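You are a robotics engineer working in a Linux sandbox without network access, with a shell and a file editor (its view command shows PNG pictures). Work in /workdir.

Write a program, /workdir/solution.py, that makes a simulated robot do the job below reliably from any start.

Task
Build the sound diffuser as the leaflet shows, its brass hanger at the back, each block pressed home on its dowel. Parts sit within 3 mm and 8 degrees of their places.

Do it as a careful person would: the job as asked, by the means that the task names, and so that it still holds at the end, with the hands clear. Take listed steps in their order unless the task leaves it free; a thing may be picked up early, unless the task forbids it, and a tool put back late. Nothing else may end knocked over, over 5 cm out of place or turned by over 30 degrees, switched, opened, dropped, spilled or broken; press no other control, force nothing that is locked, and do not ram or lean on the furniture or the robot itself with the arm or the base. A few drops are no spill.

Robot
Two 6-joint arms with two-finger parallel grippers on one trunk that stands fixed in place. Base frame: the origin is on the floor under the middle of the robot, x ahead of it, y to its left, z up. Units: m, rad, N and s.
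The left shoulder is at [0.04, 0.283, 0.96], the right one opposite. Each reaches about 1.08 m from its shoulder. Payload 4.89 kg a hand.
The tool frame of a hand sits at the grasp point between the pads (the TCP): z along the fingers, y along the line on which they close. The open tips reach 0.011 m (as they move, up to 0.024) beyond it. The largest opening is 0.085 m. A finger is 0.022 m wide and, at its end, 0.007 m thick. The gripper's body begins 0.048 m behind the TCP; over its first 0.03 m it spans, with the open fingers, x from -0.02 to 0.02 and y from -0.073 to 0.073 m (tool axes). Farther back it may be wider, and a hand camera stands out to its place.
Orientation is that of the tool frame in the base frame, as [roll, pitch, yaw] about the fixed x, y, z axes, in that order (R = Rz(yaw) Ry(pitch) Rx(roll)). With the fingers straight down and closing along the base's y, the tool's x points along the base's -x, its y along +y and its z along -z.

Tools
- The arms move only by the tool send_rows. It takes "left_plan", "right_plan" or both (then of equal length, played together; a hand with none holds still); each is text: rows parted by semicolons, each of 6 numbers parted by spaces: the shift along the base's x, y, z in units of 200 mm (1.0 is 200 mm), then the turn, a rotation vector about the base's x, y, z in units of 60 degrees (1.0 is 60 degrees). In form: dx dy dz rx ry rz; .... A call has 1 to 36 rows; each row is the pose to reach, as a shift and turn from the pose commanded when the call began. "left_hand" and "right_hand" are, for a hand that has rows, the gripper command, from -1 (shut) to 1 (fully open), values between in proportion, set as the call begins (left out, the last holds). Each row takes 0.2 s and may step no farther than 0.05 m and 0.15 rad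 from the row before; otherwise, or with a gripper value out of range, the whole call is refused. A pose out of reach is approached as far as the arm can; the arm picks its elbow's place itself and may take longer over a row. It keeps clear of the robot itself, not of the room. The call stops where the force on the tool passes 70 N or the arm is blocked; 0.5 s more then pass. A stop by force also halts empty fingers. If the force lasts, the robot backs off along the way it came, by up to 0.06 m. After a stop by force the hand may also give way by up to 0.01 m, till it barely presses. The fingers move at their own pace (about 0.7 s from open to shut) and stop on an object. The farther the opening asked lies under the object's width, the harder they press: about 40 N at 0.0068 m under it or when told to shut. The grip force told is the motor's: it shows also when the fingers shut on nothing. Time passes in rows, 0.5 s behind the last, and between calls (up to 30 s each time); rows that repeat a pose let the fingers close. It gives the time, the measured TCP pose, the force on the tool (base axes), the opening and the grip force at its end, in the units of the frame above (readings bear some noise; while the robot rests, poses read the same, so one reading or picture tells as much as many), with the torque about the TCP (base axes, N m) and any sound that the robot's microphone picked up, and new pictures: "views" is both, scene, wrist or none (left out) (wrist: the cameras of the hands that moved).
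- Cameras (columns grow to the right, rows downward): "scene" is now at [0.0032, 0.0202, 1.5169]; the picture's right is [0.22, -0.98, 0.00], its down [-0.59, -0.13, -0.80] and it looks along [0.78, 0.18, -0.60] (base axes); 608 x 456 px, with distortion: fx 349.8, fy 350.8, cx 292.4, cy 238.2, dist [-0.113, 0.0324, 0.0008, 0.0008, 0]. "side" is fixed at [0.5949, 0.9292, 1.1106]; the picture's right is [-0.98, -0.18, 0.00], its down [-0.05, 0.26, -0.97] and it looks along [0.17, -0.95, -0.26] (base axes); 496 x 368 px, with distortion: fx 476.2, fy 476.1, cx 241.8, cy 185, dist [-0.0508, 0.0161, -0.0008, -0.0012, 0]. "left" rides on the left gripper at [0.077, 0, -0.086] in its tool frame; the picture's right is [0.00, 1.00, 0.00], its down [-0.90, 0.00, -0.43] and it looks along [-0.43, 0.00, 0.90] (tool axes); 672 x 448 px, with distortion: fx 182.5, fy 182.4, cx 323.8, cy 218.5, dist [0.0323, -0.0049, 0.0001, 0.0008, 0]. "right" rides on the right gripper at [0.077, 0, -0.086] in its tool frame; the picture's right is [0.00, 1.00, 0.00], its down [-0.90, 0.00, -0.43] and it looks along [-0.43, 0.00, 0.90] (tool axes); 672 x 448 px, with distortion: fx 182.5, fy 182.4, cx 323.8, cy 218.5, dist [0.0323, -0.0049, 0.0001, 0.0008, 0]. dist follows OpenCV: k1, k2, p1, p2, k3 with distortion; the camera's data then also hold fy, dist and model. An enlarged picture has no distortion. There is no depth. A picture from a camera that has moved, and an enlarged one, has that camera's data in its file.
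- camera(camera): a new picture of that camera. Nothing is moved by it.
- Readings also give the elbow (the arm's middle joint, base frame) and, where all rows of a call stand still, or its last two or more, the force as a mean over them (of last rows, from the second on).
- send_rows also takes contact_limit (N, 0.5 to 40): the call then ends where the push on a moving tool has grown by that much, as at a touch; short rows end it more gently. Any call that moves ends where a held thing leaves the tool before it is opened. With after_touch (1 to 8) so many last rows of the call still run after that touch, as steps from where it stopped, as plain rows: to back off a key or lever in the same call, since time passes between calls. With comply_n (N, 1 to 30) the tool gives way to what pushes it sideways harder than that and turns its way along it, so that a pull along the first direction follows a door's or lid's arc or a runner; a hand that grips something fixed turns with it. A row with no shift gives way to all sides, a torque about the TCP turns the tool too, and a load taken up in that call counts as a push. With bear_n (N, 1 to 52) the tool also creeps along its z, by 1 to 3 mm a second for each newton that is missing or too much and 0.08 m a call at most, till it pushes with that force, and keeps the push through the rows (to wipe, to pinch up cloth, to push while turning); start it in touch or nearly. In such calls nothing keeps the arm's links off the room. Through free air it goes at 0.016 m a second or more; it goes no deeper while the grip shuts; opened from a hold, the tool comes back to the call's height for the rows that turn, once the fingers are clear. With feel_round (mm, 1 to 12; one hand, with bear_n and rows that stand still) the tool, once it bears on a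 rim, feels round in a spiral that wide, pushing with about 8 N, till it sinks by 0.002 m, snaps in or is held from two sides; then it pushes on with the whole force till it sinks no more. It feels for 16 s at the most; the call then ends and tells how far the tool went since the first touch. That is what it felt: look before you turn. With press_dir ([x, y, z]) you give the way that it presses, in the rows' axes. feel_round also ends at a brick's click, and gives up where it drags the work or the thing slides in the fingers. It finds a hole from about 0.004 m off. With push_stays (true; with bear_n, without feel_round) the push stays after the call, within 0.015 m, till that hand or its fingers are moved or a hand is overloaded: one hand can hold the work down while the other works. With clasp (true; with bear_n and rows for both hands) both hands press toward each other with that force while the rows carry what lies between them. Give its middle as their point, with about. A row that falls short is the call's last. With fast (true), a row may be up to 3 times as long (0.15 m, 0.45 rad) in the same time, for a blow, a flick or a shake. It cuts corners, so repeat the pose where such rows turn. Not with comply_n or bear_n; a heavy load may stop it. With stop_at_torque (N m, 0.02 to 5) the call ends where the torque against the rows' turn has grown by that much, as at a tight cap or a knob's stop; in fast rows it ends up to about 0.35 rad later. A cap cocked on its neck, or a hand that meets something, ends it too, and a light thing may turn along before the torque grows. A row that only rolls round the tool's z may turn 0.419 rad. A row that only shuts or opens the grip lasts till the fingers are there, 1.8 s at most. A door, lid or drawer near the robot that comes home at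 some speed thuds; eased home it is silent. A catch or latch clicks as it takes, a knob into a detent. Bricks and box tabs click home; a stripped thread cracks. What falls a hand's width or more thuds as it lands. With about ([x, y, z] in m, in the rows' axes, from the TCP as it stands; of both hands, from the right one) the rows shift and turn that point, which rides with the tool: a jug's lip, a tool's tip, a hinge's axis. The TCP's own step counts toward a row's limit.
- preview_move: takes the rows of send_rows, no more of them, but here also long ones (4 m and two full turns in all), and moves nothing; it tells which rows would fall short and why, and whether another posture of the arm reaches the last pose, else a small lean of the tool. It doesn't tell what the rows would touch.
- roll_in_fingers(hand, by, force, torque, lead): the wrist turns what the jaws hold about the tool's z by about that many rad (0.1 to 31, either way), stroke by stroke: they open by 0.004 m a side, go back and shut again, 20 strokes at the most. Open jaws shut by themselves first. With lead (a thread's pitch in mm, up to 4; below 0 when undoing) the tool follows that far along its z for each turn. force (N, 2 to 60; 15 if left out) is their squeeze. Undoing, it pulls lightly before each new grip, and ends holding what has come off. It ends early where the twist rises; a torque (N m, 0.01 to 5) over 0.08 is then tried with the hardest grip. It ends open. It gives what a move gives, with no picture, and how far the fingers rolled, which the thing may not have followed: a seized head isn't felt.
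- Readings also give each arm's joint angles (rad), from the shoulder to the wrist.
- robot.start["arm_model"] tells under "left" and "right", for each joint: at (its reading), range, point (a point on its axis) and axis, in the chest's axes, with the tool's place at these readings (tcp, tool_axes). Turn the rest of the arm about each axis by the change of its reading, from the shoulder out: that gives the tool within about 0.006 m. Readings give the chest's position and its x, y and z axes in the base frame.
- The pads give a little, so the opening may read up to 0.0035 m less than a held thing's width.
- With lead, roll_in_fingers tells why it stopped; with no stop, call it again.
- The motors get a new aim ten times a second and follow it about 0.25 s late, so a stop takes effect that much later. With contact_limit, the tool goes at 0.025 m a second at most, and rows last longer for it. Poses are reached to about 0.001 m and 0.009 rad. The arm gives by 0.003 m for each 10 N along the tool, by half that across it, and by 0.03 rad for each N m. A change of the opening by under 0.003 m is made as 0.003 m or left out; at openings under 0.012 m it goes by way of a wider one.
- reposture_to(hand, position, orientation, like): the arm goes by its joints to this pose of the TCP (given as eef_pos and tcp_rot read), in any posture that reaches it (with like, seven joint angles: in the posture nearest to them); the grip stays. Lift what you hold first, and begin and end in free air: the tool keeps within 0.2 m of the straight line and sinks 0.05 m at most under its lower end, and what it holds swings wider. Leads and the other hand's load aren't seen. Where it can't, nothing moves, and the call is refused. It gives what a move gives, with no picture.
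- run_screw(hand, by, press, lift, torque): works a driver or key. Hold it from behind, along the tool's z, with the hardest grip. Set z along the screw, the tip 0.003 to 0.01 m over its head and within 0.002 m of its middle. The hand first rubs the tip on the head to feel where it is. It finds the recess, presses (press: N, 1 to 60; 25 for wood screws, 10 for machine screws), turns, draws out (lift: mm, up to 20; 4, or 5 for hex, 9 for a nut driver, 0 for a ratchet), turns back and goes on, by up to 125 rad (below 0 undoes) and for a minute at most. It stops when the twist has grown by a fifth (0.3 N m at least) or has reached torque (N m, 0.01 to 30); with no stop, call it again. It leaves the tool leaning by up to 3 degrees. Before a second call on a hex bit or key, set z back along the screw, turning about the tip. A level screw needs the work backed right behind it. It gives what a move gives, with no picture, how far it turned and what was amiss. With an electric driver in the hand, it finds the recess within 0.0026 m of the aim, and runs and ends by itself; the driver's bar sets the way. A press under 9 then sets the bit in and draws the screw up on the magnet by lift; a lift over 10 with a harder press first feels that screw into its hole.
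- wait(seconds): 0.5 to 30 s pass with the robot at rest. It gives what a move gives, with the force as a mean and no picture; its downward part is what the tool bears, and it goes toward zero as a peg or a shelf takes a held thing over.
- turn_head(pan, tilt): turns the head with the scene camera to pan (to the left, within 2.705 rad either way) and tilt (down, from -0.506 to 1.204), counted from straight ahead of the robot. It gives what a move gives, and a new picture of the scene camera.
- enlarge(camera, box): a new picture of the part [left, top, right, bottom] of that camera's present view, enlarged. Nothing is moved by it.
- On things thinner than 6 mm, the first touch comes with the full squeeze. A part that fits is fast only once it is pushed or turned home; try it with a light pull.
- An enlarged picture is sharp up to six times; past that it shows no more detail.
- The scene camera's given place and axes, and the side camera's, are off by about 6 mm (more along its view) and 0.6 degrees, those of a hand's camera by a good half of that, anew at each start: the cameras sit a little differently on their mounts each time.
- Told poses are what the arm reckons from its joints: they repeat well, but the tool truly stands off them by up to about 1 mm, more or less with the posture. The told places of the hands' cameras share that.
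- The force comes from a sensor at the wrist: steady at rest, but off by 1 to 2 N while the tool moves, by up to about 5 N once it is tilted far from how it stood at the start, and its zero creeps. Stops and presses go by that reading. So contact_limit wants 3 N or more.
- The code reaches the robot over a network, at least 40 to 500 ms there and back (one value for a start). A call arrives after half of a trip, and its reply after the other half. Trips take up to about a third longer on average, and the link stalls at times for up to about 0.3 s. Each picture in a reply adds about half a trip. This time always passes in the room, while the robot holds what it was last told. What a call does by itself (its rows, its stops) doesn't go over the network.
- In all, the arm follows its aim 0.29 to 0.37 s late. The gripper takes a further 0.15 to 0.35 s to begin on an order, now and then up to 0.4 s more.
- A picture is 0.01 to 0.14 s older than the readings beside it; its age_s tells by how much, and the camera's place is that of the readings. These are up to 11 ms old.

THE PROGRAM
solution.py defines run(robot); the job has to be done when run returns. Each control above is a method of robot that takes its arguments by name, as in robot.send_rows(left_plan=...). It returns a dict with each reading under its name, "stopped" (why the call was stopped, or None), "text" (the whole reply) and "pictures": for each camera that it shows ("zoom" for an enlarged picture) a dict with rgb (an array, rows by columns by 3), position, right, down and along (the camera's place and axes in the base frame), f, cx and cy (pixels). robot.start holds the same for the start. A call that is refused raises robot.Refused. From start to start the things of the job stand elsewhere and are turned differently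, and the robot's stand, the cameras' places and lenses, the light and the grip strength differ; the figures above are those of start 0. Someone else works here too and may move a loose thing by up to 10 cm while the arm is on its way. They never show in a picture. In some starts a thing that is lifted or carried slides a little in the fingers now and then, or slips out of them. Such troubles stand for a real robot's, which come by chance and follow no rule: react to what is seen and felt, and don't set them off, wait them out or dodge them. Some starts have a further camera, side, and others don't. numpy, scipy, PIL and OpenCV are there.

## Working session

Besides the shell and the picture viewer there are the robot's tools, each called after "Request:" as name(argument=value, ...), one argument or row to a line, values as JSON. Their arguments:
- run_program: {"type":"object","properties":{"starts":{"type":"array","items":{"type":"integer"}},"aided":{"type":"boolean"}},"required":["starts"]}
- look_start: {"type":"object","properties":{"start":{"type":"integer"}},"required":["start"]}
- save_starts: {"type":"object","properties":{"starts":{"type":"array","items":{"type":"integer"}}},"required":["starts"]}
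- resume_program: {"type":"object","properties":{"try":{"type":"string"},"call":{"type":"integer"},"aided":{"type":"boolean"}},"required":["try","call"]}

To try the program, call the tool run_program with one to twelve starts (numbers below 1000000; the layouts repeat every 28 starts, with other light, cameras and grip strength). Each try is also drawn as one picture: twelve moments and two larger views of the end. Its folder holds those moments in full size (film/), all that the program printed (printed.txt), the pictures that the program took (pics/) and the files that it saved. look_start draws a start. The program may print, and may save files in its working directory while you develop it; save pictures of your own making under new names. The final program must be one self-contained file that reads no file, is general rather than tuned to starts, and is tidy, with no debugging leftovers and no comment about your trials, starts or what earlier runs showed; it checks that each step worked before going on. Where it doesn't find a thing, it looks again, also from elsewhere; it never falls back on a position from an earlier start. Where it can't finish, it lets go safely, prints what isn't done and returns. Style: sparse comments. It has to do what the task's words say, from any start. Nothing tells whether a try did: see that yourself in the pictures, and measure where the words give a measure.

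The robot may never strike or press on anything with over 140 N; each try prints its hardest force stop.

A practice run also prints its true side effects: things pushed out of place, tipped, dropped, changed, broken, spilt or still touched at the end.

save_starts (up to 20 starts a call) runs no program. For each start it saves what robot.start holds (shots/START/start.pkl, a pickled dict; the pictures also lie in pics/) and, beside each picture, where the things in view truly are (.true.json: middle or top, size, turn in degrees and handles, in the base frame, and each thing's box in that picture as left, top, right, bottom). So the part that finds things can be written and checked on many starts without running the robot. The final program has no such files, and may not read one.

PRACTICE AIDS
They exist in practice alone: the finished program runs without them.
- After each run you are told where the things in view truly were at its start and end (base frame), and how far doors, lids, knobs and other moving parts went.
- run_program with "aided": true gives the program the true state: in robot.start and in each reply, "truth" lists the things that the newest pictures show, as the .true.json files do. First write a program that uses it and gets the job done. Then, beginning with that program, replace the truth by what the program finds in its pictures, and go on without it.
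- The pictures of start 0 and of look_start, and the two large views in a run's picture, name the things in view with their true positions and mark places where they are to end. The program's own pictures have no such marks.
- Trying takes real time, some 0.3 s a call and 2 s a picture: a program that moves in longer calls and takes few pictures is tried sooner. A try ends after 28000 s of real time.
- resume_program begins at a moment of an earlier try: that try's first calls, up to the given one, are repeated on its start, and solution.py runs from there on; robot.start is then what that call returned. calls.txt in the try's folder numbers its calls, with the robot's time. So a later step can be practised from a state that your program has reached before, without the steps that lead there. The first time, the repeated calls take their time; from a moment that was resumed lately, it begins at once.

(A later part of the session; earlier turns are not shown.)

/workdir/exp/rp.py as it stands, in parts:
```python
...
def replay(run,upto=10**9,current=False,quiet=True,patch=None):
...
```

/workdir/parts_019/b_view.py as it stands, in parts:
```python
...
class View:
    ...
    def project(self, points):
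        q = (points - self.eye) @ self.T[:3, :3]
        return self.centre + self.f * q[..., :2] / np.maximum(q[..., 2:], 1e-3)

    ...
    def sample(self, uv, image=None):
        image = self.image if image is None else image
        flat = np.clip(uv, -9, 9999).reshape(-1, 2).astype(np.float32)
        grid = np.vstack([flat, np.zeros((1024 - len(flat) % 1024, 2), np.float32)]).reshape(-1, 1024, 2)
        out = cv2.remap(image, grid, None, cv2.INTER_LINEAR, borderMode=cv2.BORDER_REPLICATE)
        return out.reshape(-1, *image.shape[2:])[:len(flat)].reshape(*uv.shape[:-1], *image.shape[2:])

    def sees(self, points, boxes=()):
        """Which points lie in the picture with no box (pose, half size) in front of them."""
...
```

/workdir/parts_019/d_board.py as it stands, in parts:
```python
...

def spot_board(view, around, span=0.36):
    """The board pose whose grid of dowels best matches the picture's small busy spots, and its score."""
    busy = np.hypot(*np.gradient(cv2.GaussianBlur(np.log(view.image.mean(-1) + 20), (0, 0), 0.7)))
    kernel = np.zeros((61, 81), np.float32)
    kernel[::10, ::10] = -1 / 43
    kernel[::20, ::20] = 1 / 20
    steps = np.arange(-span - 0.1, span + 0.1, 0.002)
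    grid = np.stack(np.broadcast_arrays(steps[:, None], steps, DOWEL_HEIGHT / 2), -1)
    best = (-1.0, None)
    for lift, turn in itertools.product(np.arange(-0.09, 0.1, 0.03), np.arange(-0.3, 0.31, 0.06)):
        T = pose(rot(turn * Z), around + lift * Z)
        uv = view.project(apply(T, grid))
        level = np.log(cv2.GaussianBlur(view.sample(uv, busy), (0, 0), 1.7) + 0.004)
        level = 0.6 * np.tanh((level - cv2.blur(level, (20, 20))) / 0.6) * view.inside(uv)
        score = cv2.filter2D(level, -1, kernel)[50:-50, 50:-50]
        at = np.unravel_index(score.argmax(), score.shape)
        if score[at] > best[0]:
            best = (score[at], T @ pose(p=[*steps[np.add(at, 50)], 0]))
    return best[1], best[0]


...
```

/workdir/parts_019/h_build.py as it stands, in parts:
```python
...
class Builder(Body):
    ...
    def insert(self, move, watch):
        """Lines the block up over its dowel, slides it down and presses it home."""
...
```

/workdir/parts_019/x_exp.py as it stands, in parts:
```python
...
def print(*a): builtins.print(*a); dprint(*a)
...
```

```bash
cd /workdir && cat parts/e_blocks.py parts/f_bench.py
```

```text
NAMES = ("red", "natural", "teal", "brown")
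WIDTH = 0.038
HALVES = np.array([[WIDTH, WIDTH, length] for length in (0.03, 0.05, 0.07, 0.09)]) / 2
OUTLINES = [box_segments(half) for half in HALVES]
EDGES, EDGE_FACES = box_segments(np.ones(3), 0.6)
FACE_NORMALS = np.repeat(np.vstack([np.eye(3), -np.eye(3)]), 4, axis=0)
FACE_POINTS = np.array([n + 0.6 * c * (n == 0) for n in FACE_NORMALS[::4] for c in CORNERS if c @ n > 0])
FLIP = pose(rot(np.pi * X))


class Block:
    """A block's z axis runs from its hole to its blind end."""

    def __init__(self, kind, T):
        self.kind, self.T, self.half = kind, T, HALVES[kind]
        self.certainty, self.inspected, self.doubted = 0.0, False, False
        self.slot, self.home = None, False

    @property
    def box(self):
        return self.T, self.half

    @property
    def place(self):
        return self.T[:3, 3]

    def corners(self, margin=0.0):
        return apply(self.T, CORNERS * (self.half + margin))

    def seek_hole(self, views, boxes):
        """Weighs what the views show of the two end faces, and turns the frame to suit."""
        for view in views:
            self.certainty += hole_vote(view, self.T, self.half, boxes) - hole_vote(view, self.T @ FLIP, self.half, boxes)
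        if self.certainty < 0:
            self.T, self.certainty = self.T @ FLIP, -self.certainty


def hole_vote(view, T, half, boxes):
    """Above zero where the view shows a hole in the face at -z, below zero where it shows none."""
    grid = np.stack(np.meshgrid(*[np.linspace(-0.011, 0.011, 23)] * 2, [-half[2]]), -1)[:, :, 0]
    radius, points = np.linalg.norm(grid[..., :2], axis=-1), apply(T, grid)
    square = -T[:3, 2] @ unit(view.eye - points[11, 11])
    sharp = square * view.f / np.linalg.norm(view.eye - points[11, 11])
    if square < 0.22 or sharp < 300 or not view.sees(points[radius < 0.011][::5], boxes).all():
        return 0.0
    patch = cv2.GaussianBlur(view.sample(view.project(points)).mean(-1), (0, 0), 1)
    ring = (radius > 0.007) & (radius < 0.011)
    rest = patch - grid @ np.linalg.lstsq(grid[ring], patch[ring], rcond=None)[0]
    middle, around = (np.sqrt(np.mean(rest[part] ** 2)) / (patch[ring].mean() + 3) for part in (radius < 0.005, ring))
    if middle > 0.105:
        return float(np.clip(middle / around - 2.8, 0, 2))
    return -float(np.clip((0.085 - middle) / 0.025, 0, 2) * np.clip(square / 0.4, 0, 1) ** 2)


def outline(view, kind, T, boxes):
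    """The pieces of a block's edges that the view sees, in the block's frame and in the room."""
    segments, normals = OUTLINES[kind]
    local = segments[facing(segments, normals, apply(inv(T), view.eye)).max(1) > 0.12]
    local = local[view.sees(apply(T, local.mean(1)), boxes)]
    return view, local, apply(T, local)


def evidence(views, T, kinds, boxes=()):
    """For many block poses: the share of edges seen, the share of the right colour, and how much shows."""
    R, half = T[:, :3, :3], HALVES[kinds][:, None]
    sums = np.zeros((4, len(T)))
    for view in views:
        at = np.nonzero(view.inside(view.project(T[:, :3, 3]), -80))[0]
        eye = (view.eye - T[at, None, :3, 3]) @ R[at]
        for row, points, normals in ((0, EDGES.mean(1), EDGE_FACES), (2, FACE_POINTS, FACE_NORMALS[:, None])):
            points = points * half[at]
            i, j = np.nonzero(dot(normals, unit(eye - points)[:, :, None]).max(-1) > 0.15)
            world = dot(R[at[i]], points[i, j, None]) + T[at[i], :3, 3]
            seen = view.sees(world, boxes)
            i, j, world = at[i[seen]], j[seen], world[seen]
            if row == 0:
                value = view.edginess(world, dot(R[i], unit(EDGES[j, 1] - EDGES[j, 0])[:, None]))
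            else:
                value = view.sample(view.project(world), view.tint)[np.arange(len(i)), kinds[i]]
            sums[row:row + 2] += np.bincount(i, value, len(T)), np.bincount(i, minlength=len(T))
    return sums[0] / (sums[1] + 4), sums[2] / (sums[3] + 1), sums[1]


def merit(views, T, kinds, boxes):
    edges, colour, count = evidence(views, T, kinds, boxes)
    return edges * colour * count / (count + 15)


def space_lines(views, floor, boxes, kinds):
    """Straight edges in the colours of these kinds that two views agree on and the others don't speak against."""
    lines, tints = [np.zeros((0, 2, 3))], [np.zeros((0, 4), bool)]
    for a, b in itertools.combinations(views, 2):
        base = b.eye - a.eye
        if np.linalg.norm(base) < 0.04:
            continue
        rays_a, rays_b = (v.strokes[0] @ v.T[:3, :3].T for v in (a, b))
        planes_a, planes_b = (unit(np.cross(rays[:, 0], rays[:, 1])) for rays in (rays_a, rays_b))
        i, j = np.nonzero(((a.strokes[1] & kinds) @ b.strokes[1].T) & (np.abs(planes_a @ planes_b.T) < 0.985))
        depth = (planes_b[j] @ base)[:, None] / (dot(rays_a[i], planes_b[j, None]) + 1e-12)
        ends = a.eye + depth[..., None] * rays_a[i]
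        keep = np.all((depth > 0.03) & (ends[..., 2] > floor - 0.004) & (ends[..., 2] < floor + 0.16), axis=1)
        i, j, ends = i[keep], j[keep], ends[keep]
        depth = -(planes_a[i] @ base)[:, None] / (dot(rays_b[j], planes_a[i, None]) + 1e-12)
        along, length = unit(ends[:, 1] - ends[:, 0]), np.linalg.norm(ends[:, 1] - ends[:, 0], axis=1)
        other = np.sort(dot(b.eye + depth[..., None] * rays_b[j] - ends[:, :1], along[:, None]), axis=1)
        low, high = np.maximum(other[:, 0], 0), np.minimum(other[:, 1], length)
        whole = np.maximum(other[:, 1], length) - np.minimum(other[:, 0], 0)
        keep = (high - low > 0.014) & (high - low > 0.55 * whole) & (whole < 0.1) & (depth.min(1) > 0.03)
        lines.append((ends[:, :1] + np.stack([low, high], 1)[..., None] * along[:, None])[keep])
        tints.append((a.strokes[1][i] & b.strokes[1][j] & kinds)[keep])
    lines, tints = np.concatenate(lines), np.concatenate(tints)
    points = np.einsum("sk,nkd->nsd", [[0.8, 0.2], [0.5, 0.5], [0.2, 0.8]], lines)
    along, support = unit(lines[:, 1] - lines[:, 0]), np.zeros(len(lines))
    for view in views:
        support += ((view.edginess(points, along[:, None]) - 0.3) * view.sees(points, boxes)).mean(1)
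    support *= np.sqrt(np.linalg.norm(lines[:, 1] - lines[:, 0], axis=1))
    order = np.argsort(-support)[:np.sum(support > 0)]
    key = np.round(np.hstack([lines.mean(1) / 0.004, np.abs(along) * 4, tints]))[order]
    order = order[np.sort(np.unique(key, axis=0, return_index=True)[1])][:2500]
    return lines[order], tints[order]


def guess_blocks(lines, tints, floor):
    """Every block pose that has two of the lines as edges at one corner."""
    along, middle = unit(lines[:, 1] - lines[:, 0]), lines.mean(1)
    i, j = np.nonzero(np.triu((np.abs(along @ along.T) < 0.12) & (tints @ tints.T)))
    offset, third = middle[j] - middle[i], unit(np.cross(along[i], along[j]))
    to_a, to_b = -dot(offset, along[i]), dot(offset, along[j])
    halves = np.linalg.norm(lines[:, 1] - lines[:, 0], axis=1) / 2
    spans = np.stack([np.abs(to_a) + halves[i], np.abs(to_b) + halves[j], 0 * to_a], 1)
    keep = ((np.abs(dot(offset, third)) < 0.003) & (np.abs(to_a) > halves[i] - 0.003) & (np.abs(to_b) > halves[j] - 0.003)
            & (spans.max(1) < 0.095))
    a, b = along[i] * np.sign(to_a)[:, None], along[j] * np.sign(to_b)[:, None]
    corner = (middle[i] + middle[j] - np.abs(to_a)[:, None] * a - np.abs(to_b)[:, None] * b) / 2
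    plus, minus = unit(a + b), unit(a - b)
    poses, kinds = [], []
    for kind, long, side in itertools.product(range(4), range(3), (1, -1)):
        size = 2 * np.roll(HALVES[kind], long + 1)
        at = keep & tints[i, kind] & tints[j, kind] & np.all(spans < size + 0.004, axis=1)
        axes = np.stack([unit(plus[at] + minus[at]), unit(plus[at] - minus[at]), side * third[at]], 1)
        centre = corner[at] + size / 2 @ axes
        z, x = axes[:, long], axes[:, long - 1]
        lowest = centre[:, 2] - np.abs(axes[..., 2]) @ size / 2
        poses.append(pose(np.stack([x, np.cross(z, x), z], -1), centre)[(lowest > floor - 0.005) & (lowest < floor + 0.125)])
        kinds.append(np.full(len(poses[-1]), kind))
    poses, kinds = np.concatenate(poses), np.concatenate(kinds)
    key = np.round(np.column_stack([kinds, poses[:, :3, 3] / 0.003, np.abs(poses[:, :3, 2]) * 8]))
    first = np.unique(key, axis=0, return_index=True)[1]
    return poses[first], kinds[first]


def fit_block(views, kind, T, boxes, prior=(0.003, 0.003, 0.003, 0.06, 0.06, 0.06), reaches=(0.003, 0.002, 0.0012)):
    views = [view for view in views if view.inside(view.project(T[:3, 3]), -80)]
    x = fit_edges(lambda x: [outline(view, kind, nudged(T, x), boxes) for view in views],
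                  lambda x, view, points: view.project(apply(nudged(T, x), points)), np.zeros(6), prior, reaches)[0]
    return nudged(T, x)


def fit_held(views, marks, kind, tool, grasp, boxes):
    """A held block's pose, measured against the marks in the same pictures, and the views trued by them."""
    def held(x):
        return tool @ nudged(inv(grasp), x[:6])

    def truing(x, view):
        return nudged(view.T, x[6 + 6 * views.index(view):][:6]) @ inv(view.T)

    def place(x, view, points):
        world = np.where(points[..., 3:] > 0, apply(held(x), points[..., :3]), points[..., :3])
        return apply(inv(truing(x, view)), world)

    def sights(x):
        for view, fixed in zip(views, marks):
            own = outline(view, kind, held(x), boxes)[1]
            points = np.concatenate([np.insert(own, 3, 1, axis=-1), np.insert(fixed, 3, 0, axis=-1)])
            yield view, points, place(x, view, points)

    prior = np.r_[0.004, 0.0008, 0.004, 0.001, 0.08, 0.001, np.tile(np.repeat([0.0008, 0.002], 3), len(views))]
    x = fit_edges(sights, lambda x, view, points: view.project(place(x, view, points)),
                  np.zeros(len(prior)), prior, (0.004, 0.003, 0.002, 0.0012, 0.001))[0]
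    return held(x), [view.moved(truing(x, view)) for view in views]


def find_blocks(views, floor, solids, known, wanted):
    """Up to the wanted number of each kind of block, apart from the solids and the known blocks."""
    found, wanted = [], list(wanted)
    boxes = solids + [block.box for block in known]
    poses, kinds = guess_blocks(*space_lines(views, floor, boxes, np.greater(wanted, 0)), floor)
    for bar in (0.6, 0.5, 0.42):
        keep = (clearance((poses, HALVES[kinds]), boxes) > -0.005) & (np.take(wanted, kinds) > 0)
        poses, kinds = poses[keep], kinds[keep]
        merits = merit(views, poses, kinds, boxes)
        for i in np.argsort(-merits)[:np.sum(merits > 0.6 * bar)]:
            kind = kinds[i]
            if wanted[kind] and -0.005 < clearance((poses[i:i + 1], HALVES[kind]), boxes)[0] < 0.014:
                T = fit_block(views, kind, poses[i], boxes)
                if merit(views, T[None], kinds[i:i + 1], boxes)[0] > bar:
                    found.append(Block(kind, T))
                    boxes = boxes + [found[-1].box]
                    wanted[kind] -= 1
    for block in found:
        block.seek_hole(views, [box for box in boxes if box[0] is not block.T])
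    return found


TRAY, TABLE = -0.018, -0.027


def chroma(colours):
    """Redness, yellowness and lightness on a logarithmic scale."""
    r, g, b = np.moveaxis(np.log(colours + 8), -1, 0)
    return np.stack([r - g, g - b, g], -1)


def read_plan(view):
    """The kind of block on each dowel, from the leaflet's view from above; None where it isn't legible."""
    tone = chroma(cv2.GaussianBlur(view.image, (0, 0), 0.8))
    for dark in np.arange(5.4, 3.3, -0.15):
        ink = np.uint8(tone[..., 2] - tone[..., 1] < dark)
        count, labels, stats, _ = cv2.connectedComponentsWithStats(cv2.morphologyEx(ink, cv2.MORPH_OPEN, np.ones((4, 4))))
        for label in np.nonzero(stats[1:, cv2.CC_STAT_AREA] > 1500)[0] + 1:
            rim = max(cv2.findContours(np.uint8(labels == label), cv2.RETR_EXTERNAL, cv2.CHAIN_APPROX_NONE)[0], key=len)
            hull = cv2.approxPolyDP(cv2.convexHull(rim), 2, True)[:, 0].astype(np.float32)
            if not 4 <= len(hull) <= 14:
                continue
            quad = max((np.array(q) for q in itertools.combinations(hull, 4)), key=cv2.contourArea)
            for turn in range(4):
                plan = read_grid(view, tone, ink, np.roll(quad, turn, axis=0))
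                if plan is not None:
                    return plan
    return None


def read_grid(view, tone, ink, quad):
    """Reads the drawing with these corners (clockwise from the back left) if it shows hanger and blocks."""
    H = cv2.getPerspectiveTransform(np.float32(BOARD_HALF[:2] * [[1, 1], [1, -1], [-1, -1], [-1, 1]]), quad)

    def at(points, image):
        return view.sample(cv2.perspectiveTransform(np.float32(points).reshape(-1, 1, 2), H).reshape(np.shape(points)), image)

    if list(at([[0.096, 0.013], [0.096, -0.013], [-0.096, 0.013], [-0.096, -0.013]], ink) > 0) != [1, 1, 0, 0]:
        return None
    cells = at(DOWELS[:, None, :2] + 0.008 * CORNERS[::2, :2], tone)
    red, yellow, light = cells.mean(1).T
    likeness = np.stack([red - yellow / 2, light + yellow, -red, -light], 1)
    likeness = (likeness - likeness.mean(0)) / (likeness.std(0) + 1e-6)
    plan = linear_sum_assignment(np.repeat(likeness, 5, axis=1), maximize=True)[1] // 5
    means = np.array([cells[plan == kind].mean((0, 1)) for kind in range(4)])
    distances = np.linalg.norm(cells[:, :, None] - means, axis=-1)
    apart = np.sort(np.linalg.norm(means[:, None] - means, axis=-1))[:, 1].min()
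    return plan if apart > 0.3 and np.all(distances.argmin(-1) == plan[:, None]) else None


def hanger_at_back(views, board):
    """Whether the back edge of the board shows more brass than the front edge."""
    lead = 0.0
    for view in views:
        points = apply(board, [[[x, y, 0.002] for y in (-0.013, -0.009, 0.009, 0.013)] for x in (0.095, -0.095)])
        if view.sees(points).all():
            lead += np.subtract(*chroma(view.sample(view.project(points)))[..., 1].mean(1))
    return lead > 0


def table_tones(views, board, points, boxes):
    """The median tone of points given in the board's frame, over the views that see them."""
    points = apply(board, points)
    tones = np.ma.array([chroma(view.sample(view.project(points))) for view in views])
    tones[~np.array([view.sees(points, boxes) for view in views])] = np.ma.masked
    return np.ma.median(tones, axis=0).filled(np.nan)


def jig_boxes(board):
    cleats = [box([0.046 * sx, 0.072 * sy, TRAY], [0.098 * sx, 0.124 * sy, -0.007], board) for sx, sy in CORNERS[::2, :2]]
    return [box(-BOARD_HALF * [1, 1, 2], BOARD_HALF * [1, 1, 0], board), *cleats,
            box([-2, -2, TABLE - 0.3], [2, 2, TABLE], board)]


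def tray_end(steps, lead, start, stretch):
    """Where, beyond the start, grey gives way to such a stretch of wood."""
    total = np.cumsum(lead[steps > start]) * (steps[1] - steps[0])
    fallen = np.maximum.accumulate(total) - total > stretch
    return steps[steps > start][total[:np.r_[fallen, True].argmax()].argmax()] + 0.005


def measure_bench(views, board, boxes):
    """The grey tray's extent in the board's frame, and boxes round the leaflet and round other clutter."""
    xs, ys = np.linspace(-0.3, 0.3, 201), np.linspace(-0.6, 0.6, 401)
    grid = np.stack(np.broadcast_arrays(xs[:, None], ys, TRAY), -1)
    middle = np.abs(xs + 0.04) < 0.1, np.abs(ys) < 0.25
    tone = table_tones(views, board, grid, boxes)
    tone -= np.nanmedian(tone[np.ix_(*middle)], axis=(0, 1))
    grey, wood = np.abs(tone[..., :2]).max(-1) < 0.22, tone[..., 1] > 0.28
    lead = grey * 1.0 - wood
    along, across = lead[:, middle[1]].mean(1), lead[middle[0]].mean(0)
    side = tray_end(ys, (across + across[::-1]) / 2, BOARD_HALF[1], 0.03)
    low = np.array([-tray_end(xs, along[::-1], BOARD_HALF[0], 0.015), -side])
    high = np.array([tray_end(xs, along, BOARD_HALF[0], 0.003), side])

    grid[..., 2] = TABLE
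    tone = table_tones(views, board, grid, boxes)
    beside = np.any((grid[..., :2] < low - 0.015) | (grid[..., :2] > high + 0.015), axis=-1)
    strange = np.linalg.norm(tone[..., :2] - np.nanmedian(tone[beside & wood], axis=0)[:2], axis=-1) > 0.28
    strange = cv2.morphologyEx(np.uint8(strange & beside), cv2.MORPH_OPEN, np.ones((5, 5))) > 0
    behind = strange[:, np.abs(ys) < 0.15].mean(1) * (xs > 0) > 0.3
    back = xs[behind].min(initial=high[0] + 0.06) - 0.005
    clutter = []
    for side, edge in ((-1, low[1]), (1, high[1])):
        spots = grid[strange & (side * ys > side * edge) & (xs[:, None] > low[0]) & (xs[:, None] < back)]
        while len(spots):
            front = spots[:, 0].min()
            inner = (side * spots[spots[:, 0] < front + 0.02, 1]).min()
            clutter.append(box([front, side * inner, TABLE], [1, side, TABLE + 0.08], board))
            spots = spots[side * spots[:, 1] < inner - 0.006]
    return low, high, box([back, -1, TABLE], [1, 1, TABLE + 0.32], board), clutter
```

```bash
cd /workdir && cat parts/g_plan.py
```

```text
APPROACH, REGRASP = 0.05, 15.0
SLACKS, TWISTS = (0.0, 0.002, 0.005), (0.0, 0.25, -0.25, 0.45, -0.45, 0.62, -0.62)
MARGINS = np.r_[[0.0025] * 8, [0.004] * 4, [0.01] * 3]
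QUARTERS = pose(rot(np.outer(range(4), Z) * np.pi / 2))
ATTITUDES = np.array([tool_down([0, 0, 0], lean, heading * np.pi / 4, roll * np.pi / 2)
                      for lean in (0.3, 0.6, 0.9, 1.15) for heading in range(-3, 4) for roll in range(4)
                      if lean < 0.7 or roll % 2 == 0])
Move = collections.namedtuple("Move", "cost hand block grasp target slot twist", defaults=[0.0])


@functools.cache
def grasps(kind):
    """Tool poses in a block's frame by grasp and quarter turn, how poorly each grasp holds, and its family."""
    half, tip = HALVES[kind], fingertip(WIDTH)
    pad = np.array([[x, 0, tip - z] for x in np.arange(-0.01, 0.011, 0.002) for z in np.arange(0.001, 0.038, 0.002)])
    palm = gripper_boxes(WIDTH)[8:] + [box([-0.02, -0.02, -0.1], [0.02, 0.02, tip - 0.042])]
    families, found = itertools.product(np.radians(np.arange(0, 91, 7.5)), (0, np.pi), (np.eye(4), FLIP)), []
    for family, (lean, roll, end) in enumerate(families):
        shallow = itertools.product((0.022, half[2] + 0.013), (0.004, -0.003)) if lean > 0.7 else ()
        for depth, reach in [*itertools.product((0.013, 0.016, 0.022, half[2] + 0.013), (0.011, 0.015)), *shallow]:
            T = tool_down([0, 0, 0], lean, 0, roll)
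            corners = tip_corners(T, WIDTH)
            T = shifted(T, [reach - corners[:, 0].max(), 0, half[2] - depth - corners[:, 2].min()])
            patch = apply(T, pad)
            patch = patch[np.all(np.abs(patch) < half, axis=1)]
            if len(patch) >= 40 and clearance((inv(T)[None], half), palm)[0] > 0.002:
                poor = max(0, 80 - len(patch)) / 10 + np.abs(patch.mean(0)) @ [250, 0, 25]
                found.append((QUARTERS @ end @ T, poor, family))
    return tuple(np.array(part) for part in zip(*found))


def squared(grasp):
    """The grasp after the pads have turned the block square to themselves and centred it."""
    T = inv(grasp)
    normal = T[:3, np.abs(T[1, :3]).argmax()]
    axis = np.cross(normal * np.sign(normal[1]), Y)
    T = pose(rot(unit(axis) * np.arcsin(np.linalg.norm(axis)))) @ T
    return inv(shifted(T, -T[1, 3] * Y))


def twisted(tools, twist):
    """Tool poses turned about the upright through the pads, so that shutting turns the block their way."""
    R, reach = rot(twist * Z), 0.012 * tools[..., :3, 2]
    return pose(R @ tools[..., :3, :3], tools[..., :3, 3] + reach - reach @ R.T)


def gape(twist):
    return OPEN + 0.06 * abs(twist)


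def turning_time(a, b):
    return 1.4 * np.abs(a - b).max(-1)


def possible(ratings):
    return any(np.isfinite(cost).any() for cost, _ in ratings)


def best_pair(first, second):
    """The cheapest grasp and quarter turns that suit two ratings: cost, grasp, turn here, turn there."""
    rows = np.nonzero(np.isfinite(first[0].min(1) + second[0].min(1)))[0]
    if not len(rows):
        return np.inf, 0, 0, 0
    total = first[0][rows, :, None] + second[0][rows, None] + turning_time(first[1][rows, :, None], second[1][rows, None])
    row, here, there = np.unravel_index(total.argmin(), total.shape)
    return total.min(), rows[row], here, there


def viewpoint(hand, target, toward, distance, obstacles, screens=()):
    """A free pose from which the hand's camera sees the target from about that direction, or None."""
    ways = np.array([rot(azimuth * Z) @ rot(-elevation * Y) @ X for azimuth in np.radians(range(0, 360, 15))
                     for elevation in np.radians((22, 32, 45, 60))])
    ways, scales = np.repeat(ways[ways @ toward > 0.6], 3, axis=0), np.tile([0.85, 1, 1.25], np.sum(ways @ toward > 0.6))
    eyes = target + ways * distance * scales[:, None]
    tools = pose(ATTITUDES[:, :3, :3], eyes[:, None] - (ATTITUDES @ CAMERA)[:, :3, 3])
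    u, v, w = np.einsum("ed,adk->kea", -ways, (ATTITUDES @ CAMERA)[:, :3, :3])
    clear = clearance(link_box(target + 0.025 * ways, eyes, 0.005), screens) > 0
    i, j = np.nonzero(clear[:, None] & (np.abs(u) < 0.7 * w) & (v < -0.18 * w) & (v > -0.7 * w))
    q, able, _ = hand.kin.solve(tools[i, j])
    cost = 30 * (1 - ways[i] @ toward) + 3 * np.abs(scales[i] - 1) + 0.5 * turning_time(q, hand.kin.solve(hand.aim)[0])
    tools = tools[i, j][able][np.argsort(cost[able])]
    for first in range(0, len(tools), 100):
        free = clearance(hand.shape(tools[first:first + 100]), obstacles).min(1) > 0.025
        if free.any():
            return tools[first + free.argmax()]
    return None


class Bench:
    """What stands where on the table, and the moves that are possible among it."""

    def __init__(self, hands, board, plan):
        self.hands, self.board, self.plan = hands, board, plan
        self.blocks, self.tray, self.failures = [], None, []
        self.surroundings = self.fences() + [box([0.15, -1, TABLE], [1, 1, 0.3], board)]

    def fences(self):
        """The arms keep out of the unseen room beside the table."""
        return [box([-0.75, y * side, -1], [x, 2 * side, top], self.board)
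                for side in (1, -1) for x, y, top in ((-0.44, 0.49, 0.25), (1, 0.72, 0.6))]

    def measure(self, views):
        """Finds the tray and what stands round it."""
        boxes = jig_boxes(self.board)[:-1] + [(block.T, block.half + 0.003) for block in self.blocks]
        low, high, wall, clutter = measure_bench(views, self.board, boxes)
        self.tray = box([*low, TABLE], [*high, TRAY], self.board)
        blocks = [block.box for block in self.blocks]
        self.surroundings = self.fences() + [wall, *(part for part in clutter if clearance(part, blocks) > 0)]

    def carry(self, board):
        """Takes on a new pose of the board, and of the tray and the blocks along with it."""
        motion, self.board = board @ inv(self.board), board
        for block in self.blocks:
            block.T = motion @ block.T
        if self.tray:
            self.tray = motion @ self.tray[0], self.tray[1]

    def loose(self, kind=None):
        return [block for block in self.blocks if block.slot is None and kind in (None, block.kind)]

    def placed(self):
        return [block for block in self.blocks if block.slot is not None]

    def open_slots(self, kind=None):
        filled = {block.slot for block in self.blocks}
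        return [slot for slot, wanted in enumerate(self.plan) if slot not in filled and kind in (None, wanted)]

    def seat(self, slot):
        return self.board @ pose(p=DOWELS[slot] + HALVES[self.plan[slot]][2] * Z)

    def to_come(self, slots):
        return [(self.seat(slot), HALVES[self.plan[slot]]) for slot in slots]

    def neighbours(self, slot):
        return [block for block in self.placed() if np.linalg.norm(DOWELS[block.slot] - DOWELS[slot]) < 1.5 * PITCH]

    def hover(self, slot):
        """How high a block's foot has to be to clear what stands round its dowel."""
        return max([DOWEL_HEIGHT] + [2 * block.half[2] for block in self.neighbours(slot)]) + 0.011 + SLIDE

    def sidestep(self, slot, height, attempt):
        """A small shift for a block whose foot caught at this height: off the neighbours there, else round about."""
        away = sum(unit(DOWELS[slot] - DOWELS[block.slot]) for block in self.neighbours(slot)
                   if abs(2 * block.half[2] - height) < 0.006)
        if attempt < 3 and np.linalg.norm(away) > 0.3:
            return (0.0007 + 0.0004 * attempt) * self.board[:3, :3] @ unit(away)
        return 0.0014 * (attempt > 0) * rot(2.2 * attempt * Z) @ X

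    def solids(self, *without):
        return jig_boxes(self.board) + [block.box for block in self.blocks if block not in without]

    def obstacles(self, *without):
        dowels = [box(at - DOWEL_RADIUS, at + [DOWEL_RADIUS, DOWEL_RADIUS, DOWEL_HEIGHT], self.board)
                  for at in DOWELS[self.open_slots()]]
        return self.solids(*without) + dowels + self.surroundings + ([self.tray] if self.tray else [])

    def rate(self, hand, tools, obstacles, lift=APPROACH, slack=0.0, opening=OPEN):
        """A cost in seconds (infinite where it can't be done) of coming down to each tool pose, and its joint angles."""
        other = self.hands[hand is self.hands[0]]
        obstacles = obstacles + other.boxes(other.park, 0.04)[8::2]

        def room(poses):
            parts = np.array_split(poses, 1 + len(poses) // 400)
            return np.concatenate([(clearance(hand.shape(part, opening), obstacles, 0.016) - MARGINS).min(1) for part in parts])

        cost, q = np.full(tools.shape[:-2], np.inf), np.zeros((*tools.shape[:-2], 6))
        able = (tools[..., 2, 2] < -0.1) & (np.abs(tools[..., 2, 1]) < 0.75)
        reserve = 0.004 if slack else 0.014
        q[able], able[able] = hand.kin.solve(tools[able], reserve)[:2]
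        able[able] = hand.kin.solve(raised(tools[able], lift), reserve)[1]
        tools = tools[able]
        spare, tilted = room(tools), np.abs(tools[:, 2, 1]) > 0.1
        if tilted.any():
            spare[tilted] = np.min([spare[tilted], *(room(raised(tools[tilted], h)) for h in (0.02, 0.04))], axis=0)
        across = -hand.side * (tools[:, 1, 3] - 0.2 * tools[:, 1, 2] - self.board[1, 3] / 2)
        strain = np.maximum(0, [1.5 - spare / 0.003, 5.5 * (tools[:, 2, 2] + 0.62), 20 * (across - 0.05)])
        failed = sum((np.linalg.norm(tools[:, :3, 3] - T[:3, 3], axis=1) < 0.02) & (tools[:, :3, 2] @ T[:3, 2] > 0.95)
                     for T in self.failures)
        cost[able] = np.where((spare > -slack) & (failed < 2), strain.sum(0) + 4 * failed, np.inf)
        return cost, q

    def rate_block(self, block, obstacles, slack=0.0, twist=0.0):
        """For each hand, the cost of going to the block and taking it with each grasp."""
        tools, poor, _ = grasps(block.kind)
        tools, ratings = twisted(block.T @ tools, twist), []
        for hand in self.hands:
            cost, q = self.rate(hand, tools, obstacles, slack=slack)
            if twist:
                cost += 3 * poor[:, None] + self.rate(hand, tools, obstacles + [block.box], slack=slack, opening=gape(twist))[0]
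            ratings.append((cost + poor[:, None] + turning_time(q, hand.kin.solve(hand.aim)[0]), q))
        return ratings

    def rate_slot(self, slot, obstacles, slack=0.0):
        """For each hand, the cost of each grasp at the slot; fingers that close across the board are preferred."""
        tools = self.seat(slot) @ grasps(self.plan[slot])[0]
        ratings = [self.rate(hand, tools, obstacles, self.hover(slot), slack) for hand in self.hands]
        return [(cost + 4 * np.abs(tools[..., :3, 1] @ self.board[:3, 0]), q) for cost, q in ratings]

    def in_the_way(self, block, kind):
        """Whether a block has landed on the board, or would be walled in by the blocks to come."""
        if clearance((block.T[None], block.half), [box(-BOARD_HALF * [1, 1, 0] + 0.005, BOARD_HALF - 0.005 + Z, self.board)])[0] < 0:
            return True
        walls = self.to_come([slot for slot in self.open_slots() if self.plan[slot] <= kind])
        return (block.T[2, 2] < 0.9 and clearance((block.T[None], block.half), walls, 0.1)[0] < 0.06
                and not possible(self.rate_block(block, self.obstacles(*self.loose()) + walls)))

    def next_move(self, kind, slacks=SLACKS):
        """The move that fills the rearmost open slot of this kind, or that prepares for it."""
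        for block in sorted(self.loose(), key=lambda block: -block.place[2]):
            move = self.fetch(block, slacks[0]) if self.in_the_way(block, kind) else None
            if move:
                return move
        blocks = self.loose(kind)
        slots = self.open_slots(kind)[:len(blocks)]
        for slack in slacks:
            sources = [self.rate_block(block, self.obstacles(block), slack) for block in blocks]
            seats = [self.rate_slot(slot, self.obstacles() + self.to_come(slots[:i]), slack) for i, slot in enumerate(slots)]
            pairs = [[[best_pair(*ratings) for ratings in zip(source, seat)] for source in sources] for seat in seats]
            stuck = np.array([not possible(source) for source in sources])
            costs = np.minimum(np.array(pairs)[..., 0].min(-1), 2 * REGRASP * (1 + stuck))
            costs[0] *= 1.1
            chosen = linear_sum_assignment(costs)[1][0]
            block, side = blocks[chosen], np.argmin([pair[0] for pair in pairs[0][chosen]])
            cost, row, here, there = pairs[0][chosen][side]
            if np.isfinite(cost):
                turns = grasps(kind)[0][row]
                target = self.seat(slots[0]) @ turns[there] @ inv(turns[here])
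                return Move(cost, self.hands[side], block, turns[here], target, slots[0])
            if possible(seats[0]):
                move = self.fetch(block, slack, seats[0])
            else:
                move = self.make_room(functools.partial(self.rate_slot, slots[0], slack=slack), slack)
            if move:
                return move
        return None

    def fetch(self, block, slack, seat=None, avoid=(), waiting=()):
        """A move that takes the block to a handier place, or first takes away what keeps the fingers from it."""
        seat = seat or self.rate_slot(self.open_slots(block.kind)[0], self.obstacles(*self.loose()), slack)
        for twist in TWISTS:
            rating = functools.partial(self.rate_block, block, slack=slack, twist=twist)
            source = rating(self.obstacles(block))
            if possible(source):
                move = self.restage(block, source, seat, slack, avoid)
                return move and move._replace(twist=twist)
            move = self.make_room(rating, slack, [*waiting, block]) if len(waiting) < 2 else None
            if move:
                return move
        return None

    def make_room(self, rating, slack, waiting=()):
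        """A move that takes away one of the fewest loose blocks that make a rating impossible."""
        def without(blocks):
            return rating(self.obstacles(*waiting[-1:], *blocks))

        blockers = [block for block in self.loose() if block not in waiting]
        if not possible(without(blockers)):
            return None
        for block in sorted(blockers, key=lambda block: -block.place[0]):
            rest = [other for other in blockers if other is not block]
            blockers = rest if possible(without(rest)) else blockers
        hand, (cost, q) = min(zip(self.hands, without(blockers)), key=lambda option: option[1][0].min())
        arm = hand.boxes(hand.kin.forward(q.reshape(-1, 6)[[cost.argmin()]])[0], 0.02)
        return next(filter(None, (self.fetch(block, slack, None, arm, waiting) for block in blockers)), None)

    def resting_places(self, block, avoid=()):
        """Roomy poses on the tray for the block, standing or lying."""
        T, half = self.tray
        grid = np.array(list(itertools.product(*(np.arange(-h, h, 0.012) for h in half[:2]), [half[2]])))
        others = [other for other in [*self.solids(block), *self.surroundings, *avoid] if other[0][2, 3] > T[2, 3]]
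        places = []
        for R in [np.eye(3), rot(np.pi / 4 * Z), *(rot(np.outer(range(12), Z) * np.pi / 6) @ rot(np.pi / 2 * Y))]:
            extent = np.abs(R) @ block.half
            spots = grid[np.all(np.abs(grid[:, :2]) + 0.8 * extent[:2] + 0.005 < half[:2], axis=1)]
            poses = T @ pose(R, spots + extent[2] * Z)
            spare = clearance((poses, block.half), others, 0.04)
            worth = (spare > 0.012) * (1 + spare - 0.3 * spots[:, 0])
            for _ in range(8):
                if worth.any():
                    places.append(poses[worth.argmax()])
                    worth[np.linalg.norm(spots - spots[worth.argmax()], axis=1) < 0.07] = 0
        return np.array(places).reshape(-1, 4, 4)

    def restage(self, block, source, seat, slack=0.0, avoid=()):
        """The move to a place on the tray from which the block is best taken on to its seat."""
        if not possible(source):
            return None
        tools, poor, family = grasps(block.kind)
        places = self.resting_places(block, avoid)
        obstacles = self.obstacles(block) + self.to_come([slot for slot in self.open_slots() if self.plan[slot] <= block.kind])

        def legs(hand, cost, q):
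            order = np.argsort(cost.min(1))[:np.isfinite(cost.min(1)).sum()]
            rows = order[np.unique(family[order], return_index=True)[1]]
            ratings = self.rate(hand, places[:, None, None] @ tools[rows], obstacles, slack=slack)
            return rows, [best_pair((cost[rows], q[rows]), rating) for rating in zip(*ratings)]

        onward = np.min([[pair[0] for pair in legs(hand, cost + poor[:, None], q)[1]]
                         for hand, (cost, q) in zip(self.hands, seat)], axis=0)
        handy = 100 * (places[:, 0, 3] - self.board[0, 3]) + 30 * np.abs(places[:, 1, 3]) + 10 * places[:, 0, 2]
        onward = np.minimum(onward, 4 * REGRASP + handy)
        moves = []
        for hand, (cost, q) in zip(self.hands, source):
            rows, pairs = legs(hand, cost, q)
            for place, later, (first, row, here, there) in zip(places, onward, pairs):
                if np.isfinite(first):
                    turns = tools[rows[row]]
                    moves.append(Move(first + later, hand, block, turns[here], place @ turns[there] @ inv(turns[here]), None))
        return min(moves, key=lambda move: move.cost, default=None)

    def refuge(self, hand):
        """Where the hand can put down what it holds."""
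        places = np.concatenate([self.resting_places(hand.held), hand.held.T[None]])[:, None] @ QUARTERS
        cost, q = self.rate(hand, places @ hand.grasp, self.obstacles(hand.held))
        cost += turning_time(q, hand.kin.solve(hand.aim)[0]) + 3 * (1 - places[..., 2, 2])
        return places[np.unravel_index(cost.argmin(), cost.shape)] if np.isfinite(cost.min()) else hand.held.T

    def poke(self, points):
        """The hand and tool pose that best set the shut fingertips down on one of the points."""
        tools = np.array([pose(self.board[:3, :3]) @ tool_down([0, 0, 0], lean, heading, roll)
                          for lean in np.arange(0.1, 1.1, 0.15) for heading in (-0.4, 0, 0.4) for roll in (0, np.pi)])
        lowest = [min(corners, key=lambda corner: corner[2]) for corners in tip_corners(tools, 0)]
        tools = pose(tools[:, :3, :3], np.array(points)[:, None] - lowest).reshape(-1, 4, 4)
        options = []
        for hand in self.hands:
            cost, q = self.rate(hand, shifted(tools, 0.006 * Z), self.obstacles(), opening=0)
            cost += turning_time(q, hand.kin.solve(hand.aim)[0]) + 8 * (1 + tools[:, 2, 2])
            options.append((cost.min(), hand, tools[cost.argmin()]))
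        cost, hand, tool = min(options, key=lambda option: option[0])
        if not np.isfinite(cost):
            raise Trouble("no room for the fingertips")
        return hand, tool
```

```bash
cd /workdir && ls -la runs/019_start70 runs/019_start70/film | head -50; cat exp/rp.py; cat exp/sub.py; awk 'length>120' parts/[a-w]_*.py | wc -l; awk 'length>130' parts/[a-w]_*.py | wc -l
```

```text
runs/019_start70:
total 145464
drwxr-xr-x  4 agent agent      4096 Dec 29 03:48 .
drwxr-xr-x 76 agent agent      4096 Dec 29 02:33 ..
-rw-r--r--  1 agent agent      8355 Jan  1  1970 calls.txt
-rw-r--r--  1 agent agent     39434 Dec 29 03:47 debug.txt
drwxr-xr-x  2 agent agent      4096 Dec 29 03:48 film
-rw-r--r--  1 agent agent   1789163 Jan  1  1970 film.png
-rw-r--r--  1 agent agent 146977637 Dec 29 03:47 log.pkl
drwxr-xr-x  2 agent agent     12288 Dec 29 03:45 pics
-rw-r--r--  1 agent agent       536 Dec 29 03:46 printed.txt
-rw-r--r--  1 agent agent     93556 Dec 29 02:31 solution.py
-rw-r--r--  1 agent agent      6302 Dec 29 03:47 world.pkl

runs/019_start70/film:
total 3484
drwxr-xr-x 2 agent agent   4096 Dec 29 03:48 .
drwxr-xr-x 4 agent agent   4096 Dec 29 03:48 ..
-rw-r--r-- 1 agent agent 314256 Jan  1  1970 00_0s.png
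-rw-r--r-- 1 agent agent 286343 Jan  1  1970 01_36s.png
-rw-r--r-- 1 agent agent 289261 Jan  1  1970 02_76s.png
-rw-r--r-- 1 agent agent 293215 Jan  1  1970 03_128s.png
-rw-r--r-- 1 agent agent 297239 Jan  1  1970 04_163s.png
-rw-r--r-- 1 agent agent 293597 Jan  1  1970 05_234s.png
-rw-r--r-- 1 agent agent 292789 Jan  1  1970 06_302s.png
-rw-r--r-- 1 agent agent 289881 Jan  1  1970 07_422s.png
-rw-r--r-- 1 agent agent 293231 Jan  1  1970 08_525s.png
-rw-r--r-- 1 agent agent 288291 Jan  1  1970 09_730s.png
-rw-r--r-- 1 agent agent 290188 Jan  1  1970 10_864s.png
-rw-r--r-- 1 agent agent 315207 Jan  1  1970 11_984s.png
"""replay(run, upto): runs the run's own solution (or the current parts) against its log; returns builder, globals, log"""
import sys;sys.path.insert(0,'/workdir/exp')
import pickle,io,contextlib
import numpy as np
np.set_printoptions(precision=4,suppress=True,linewidth=200)
class Stop(BaseException): pass
class Refused(Exception): pass
class Fake:
    Refused=Refused
    def __init__(s,L,upto): s.L=L;s.start=L[0][2];s.n=0;s.upto=upto;s.last=s.start
    def __getattr__(s,n):
        def g(**k):
            if s.n>=s.upto or s.n+1>=len(s.L): s.pending=(n,k);raise Stop
            s.n+=1;m,kk,r=s.L[s.n]
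            assert m==n,(s.n,m,n)
            if 'left_eef_pos' in r: s.last=r
            return r
        return g
def replay(run,upto=10**9,current=False,quiet=True,patch=None):
    L=pickle.load(open(f'/workdir/runs/{run}/log.pkl','rb'))
    path='/workdir/solution.py' if current else f'/workdir/runs/{run}/solution.py'
    g={};exec(compile(open(path).read(),path,'exec'),g)
    if patch: patch(g)
    f=Fake(L,upto);b=g['Builder'](f)
    with contextlib.redirect_stdout(io.StringIO() if quiet else sys.stdout):
        try: b.build()
        except Stop as e:
            b.frames={}
            tb=e.__traceback__
            while tb: b.frames[tb.tb_frame.f_code.co_name]=dict(tb.tb_frame.f_locals);tb=tb.tb_next
        except g['Enough']: pass
    return b,g,L
def sub(path,*pairs):
    s=open('/workdir/parts/'+path).read()
    for a,b in zip(pairs[::2],pairs[1::2]):
        assert s.count(a)==1,(path,s.count(a),a)
        s=s.replace(a,b)
    open('/workdir/parts/'+path,'w').write(s)
def between(path,start,end,new):
    s=open('/workdir/parts/'+path).read()
    assert s.count(start)==1,(s.count(start),start)
    i=s.index(start);j=s.index(end,i+1) if end else len(s)
    open('/workdir/parts/'+path,'w').write(s[:i]+new+s[j:])
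28
3
```

```bash
cd /workdir && cat > exp/margins.py <<'E'
import sys;sys.path.insert(0,'/workdir/exp')
from rp import *
def patch(g):
    h=g['hanger_at_back']
    def hb(views,board):
        leads=[]
        for view in views:
            p=g['apply'](board,[[[x,y,0.002] for y in (-0.013,-0.009,0.009,0.013)] for x in (0.095,-0.095)])
            if view.sees(p).all(): leads.append(round(float(np.subtract(*g['chroma'](view.sample(view.project(p)))[...,1].mean(1))),2))
        OUT.append(('hanger',leads));return h(views,board)
    g['hanger_at_back']=hb
    sb=g['spot_board']
    def s(*a):
        r=sb(*a);OUT.append(('spot',round(float(r[1]),2)));return r
    g['spot_board']=s
for run in sys.argv[1:]:
    OUT=[]
    b,g,L=replay(run,25,patch=patch)
    print(run,OUT,''.join('RNTD'[k] for k in b.bench.plan))
    print('   ',[l for l in open(f'/workdir/runs/{run}/debug.txt') if ' board [' in l][0].strip())
E
cd exp; export OMP_NUM_THREADS=1; (python margins.py 019_start70 019_start71 019_start73 019_start76 019_start78 > /tmp/m1.txt 2>&1 & python margins.py 019_start79 019_start80 019_start81 019_start82 019_start83 > /tmp/m2.txt 2>&1; wait); cat /tmp/m1.txt /tmp/m2.txt
```

```text
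019_start70 [('spot', 0.87), ('hanger', [0.65, 0.88, 0.78])] DNTDRRTNRTTRDNDNDRTN
    #25   44 board [ 96.8708 108.0649   0.       0.       0.      29.       0.       0.     182.0819 195.4441]
019_start71 [('spot', 0.9), ('hanger', [0.65, 0.62, 0.78])] DNTDRRTNRTTRDNDNDRTN
    #25   35 board [104.7913 101.5772  13.1611   0.      27.       0.       0.       0.     182.272  195.6761]
019_start73 [('spot', 0.93), ('hanger', [0.75, 0.85, 0.78])] DNTDRRTNRTTRDNDNDRTN
    #25   49 board [114.8037 102.1061  18.7673   0.      29.       0.       0.       0.     206.2029 195.2838]
019_start76 [('spot', 0.92), ('hanger', [0.73, 0.96, 0.85])] DNTDRRTNRTTRDNDNDRTN
    #25   34 board [ 97.4766 110.7897   0.       0.      32.       0.       0.       0.     203.348  198.0838]
019_start78 [('spot', 0.9), ('hanger', [0.72, 0.82, 0.85])] DNTDRRTNRTTRDNDNDRTN
    #25   40 board [ 97.5323  95.6269   0.       0.      27.       0.       0.       0.     185.5993 169.9385]
019_start79 [('spot', 0.91), ('hanger', [0.68, 0.82, 0.76])] DNTDRRTNRTTRDNDNDRTN
    #25   35 board [ 94.6823 108.6363   0.       0.       0.      28.       0.       0.     169.0287 194.9012]
019_start80 [('spot', 0.92), ('hanger', [0.66, 0.8, 1.0])] DNTDRRTNRTTRDNDNDRTN
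    #25   40 board [ 95.998  109.2613   0.       0.       0.      29.       0.       0.     198.5059 195.568 ]
019_start81 [('spot', 0.95), ('hanger', [0.71, 0.97])] DNTDRRTNRTTRDNDNDRTN
    #25   41 board [119.1128 111.0848   0.       0.      29.       0.       0.       0.     163.6004 187.8994]
019_start82 [('spot', 0.95), ('hanger', [0.71, 0.91, 0.79])] DNTDRRTNRTTRDNDNDRTN
    #25   38 board [119.9032  91.4807   0.       0.      31.       0.       0.       0.     210.9456 181.94  ]
019_start83 [('spot', 0.92), ('hanger', [0.72, 0.93, 0.77])] DNTDRRTNRTTRDNDNDRTN
    #25   38 board [105.3374  86.2817   0.       0.       0.       0.       0.       0.     195.7198 195.1852]
```

```bash
cd /workdir && for d in runs/01[3-9]_*; do grep ' settled ' $d/debug.txt | python -c "
import sys,re
L=[re.findall(r'-?\d+\.?\d*',l.split('settled')[1]) for l in sys.stdin]
if len(L)>1: print('%s %.1f %.1f' % ('$d'[5:], 1000*(float(L[0][2])-0.772), 1000*(float(L[1][3])-0.772)), end=' | ')
"; done; echo; awk 'length>120 {print FILENAME":"FNR": "$0}' parts/[a-w]_*.py
```

```text
013_start29 -4.8 -0.9 | 013_start30 2.5 -0.3 | 013_start31 -0.9 -0.2 | 013_start34 3.3 0.0 | 013_start35 -2.7 -0.7 | 013_start37 3.9 -0.6 | 013_start38 1.1 -0.4 | 013_start39 -0.6 -0.5 | 013_start40 -0.1 -0.6 | 013_start42 3.5 -1.2 | 013_start43 6.8 0.1 | 013_start44 1.0 -0.4 | 014_start45 -4.5 0.1 | 014_start47 0.3 -0.3 | 014_start48 0.0 -0.2 | 014_start49 -5.3 -0.1 | 014_start51 -0.7 -0.7 | 014_start52 2.3 -0.4 | 014_start54 1.9 0.0 | 014_start55 -1.2 -0.6 | 015_start68 -6.3 -0.4 | 015_start75 -2.1 -0.1 | 015_start77 0.2 -0.1 | 017_start57 -0.1 -0.4 | 017_start58 -0.8 -0.8 | 017_start59 4.2 -0.8 | 017_start60 4.7 -0.5 | 017_start62 5.4 -0.1 | 017_start63 -0.2 -0.6 | 017_start64 2.4 0.1 | 017_start72 4.6 -0.5 | 018_start65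 2.7 0.3 | 018_start66 -1.1 -0.3 | 018_start67 -0.5 -0.5 | 018_start72 5.4 -0.5 | 019_start70 2.2 -0.6 | 019_start71 0.2 -0.8 | 019_start73 0.6 -0.1 | 019_start76 -1.2 -0.9 | 019_start78 1.3 0.0 | 019_start79 -1.8 0.0 | 019_start80 -2.0 -0.6 | 019_start81 4.6 -0.8 | 019_start82 1.8 -0.6 | 019_start83 -2.7 -0.3 | 
parts/b_view.py:84:         found = [detector.detect(np.uint8(np.clip(np.log(self.image[..., c] / 25 + 1) * 105, 0, 255)))[0] for c in (0, 2)]
parts/c_robot.py:171:         orders = {hand.name + "_hand": float(np.clip(width / 0.0425 - 1, -1, 1)) for hand, width in (grips or {}).items()}
parts/c_robot.py:177:                 orders[hand.name + "_plan"] = ";".join(" ".join(f"{v:.5f}" for v in row) for row in np.hstack([shift, turn]))
parts/c_robot.py:200:             if all(apart(*np.clip(step - np.array(delays), 0, counts)) > need for step in range(max(counts + delays) + 1)):
parts/e_blocks.py:35:             self.certainty += hole_vote(view, self.T, self.half, boxes) - hole_vote(view, self.T @ FLIP, self.half, boxes)
parts/e_blocks.py:133:     keep = ((np.abs(dot(offset, third)) < 0.003) & (np.abs(to_a) > halves[i] - 0.003) & (np.abs(to_b) > halves[j] - 0.003)
parts/e_blocks.py:146:         poses.append(pose(np.stack([x, np.cross(z, x), z], -1), centre)[(lowest > floor - 0.005) & (lowest < floor + 0.125)])
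parts/f_bench.py:17:         count, labels, stats, _ = cv2.connectedComponentsWithStats(cv2.morphologyEx(ink, cv2.MORPH_OPEN, np.ones((4, 4))))
parts/f_bench.py:36:         return view.sample(cv2.perspectiveTransform(np.float32(points).reshape(-1, 1, 2), H).reshape(np.shape(points)), image)
parts/f_bench.py:70:     cleats = [box([0.046 * sx, 0.072 * sy, TRAY], [0.098 * sx, 0.124 * sy, -0.007], board) for sx, sy in CORNERS[::2, :2]]
parts/g_plan.py:66:     total = first[0][rows, :, None] + second[0][rows, None] + turning_time(first[1][rows, :, None], second[1][rows, None])
parts/g_plan.py:75:     ways, scales = np.repeat(ways[ways @ toward > 0.6], 3, axis=0), np.tile([0.85, 1, 1.25], np.sum(ways @ toward > 0.6))
parts/g_plan.py:160:         """A cost in seconds (infinite where it can't be done) of coming down to each tool pose, and its joint angles."""
parts/g_plan.py:166:             return np.concatenate([(clearance(hand.shape(part, opening), obstacles, 0.016) - MARGINS).min(1) for part in parts])
parts/g_plan.py:191:                 cost += 3 * poor[:, None] + self.rate(hand, tools, obstacles + [block.box], slack=slack, opening=gape(twist))[0]
parts/g_plan.py:203:         if clearance((block.T[None], block.half), [box(-BOARD_HALF * [1, 1, 0] + 0.005, BOARD_HALF - 0.005 + Z, self.board)])[0] < 0:
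parts/g_plan.py:219:             seats = [self.rate_slot(slot, self.obstacles() + self.to_come(slots[:i]), slack) for i, slot in enumerate(slots)]
parts/g_plan.py:292:         obstacles = self.obstacles(block) + self.to_come([slot for slot in self.open_slots() if self.plan[slot] <= block.kind])
parts/g_plan.py:310:                     moves.append(Move(first + later, hand, block, turns[here], place @ turns[there] @ inv(turns[here]), None))
parts/h_build.py:7: NEARBY = np.array(sorted(itertools.product(np.arange(-0.2, 0.01, 0.02), (0, -0.03, -0.06), (0, 0.03)), key=np.linalg.norm))
parts/h_build.py:62:                 tool = board @ tool_down(np.add(place, shift) * [1, hand.side, 1], lean, heading * hand.side, roll * hand.side)
parts/h_build.py:74:         first = max((fit_board(view, guess, np.full(6, 0.02), 0.02, 0.06) for view in widest), key=lambda fit: fit[2])[0]
parts/h_build.py:161:                 bench.blocks += find_blocks(views, bench.board[2, 3] + TABLE, jig_boxes(bench.board), bench.blocks, wanted)
parts/h_build.py:207:         T = fit_block([view], block.kind, block.T, solids, (0.003, 0.003, 0.0006, 0.01, 0.01, 0.06), (0.004, 0.002, 0.0012))
parts/h_build.py:254:         points = np.vstack([apply(T, CORNERS * (block.half + 0.012)), apply(bench.board, DOWELS[slot] + CORNERS * [0.05, 0.05, 0])])
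parts/h_build.py:257:         views, marks = self.follow_board(views, 0.008, bench.solids(block) + [(shifted(T, -0.003 * Z), block.half + 0.004)])
parts/h_build.py:265:         self.note("held", score, (inv(hand.now) @ T - inv(hand.grasp))[:3, 3], rotvec((inv(hand.now) @ T @ hand.grasp)[:3, :3]))
parts/h_build.py:275:                 self.note("slid", score, (inv(hand.now) @ T - inv(hand.grasp))[:3, 3], rotvec((inv(hand.now) @ T @ hand.grasp)[:3, :3]))
```

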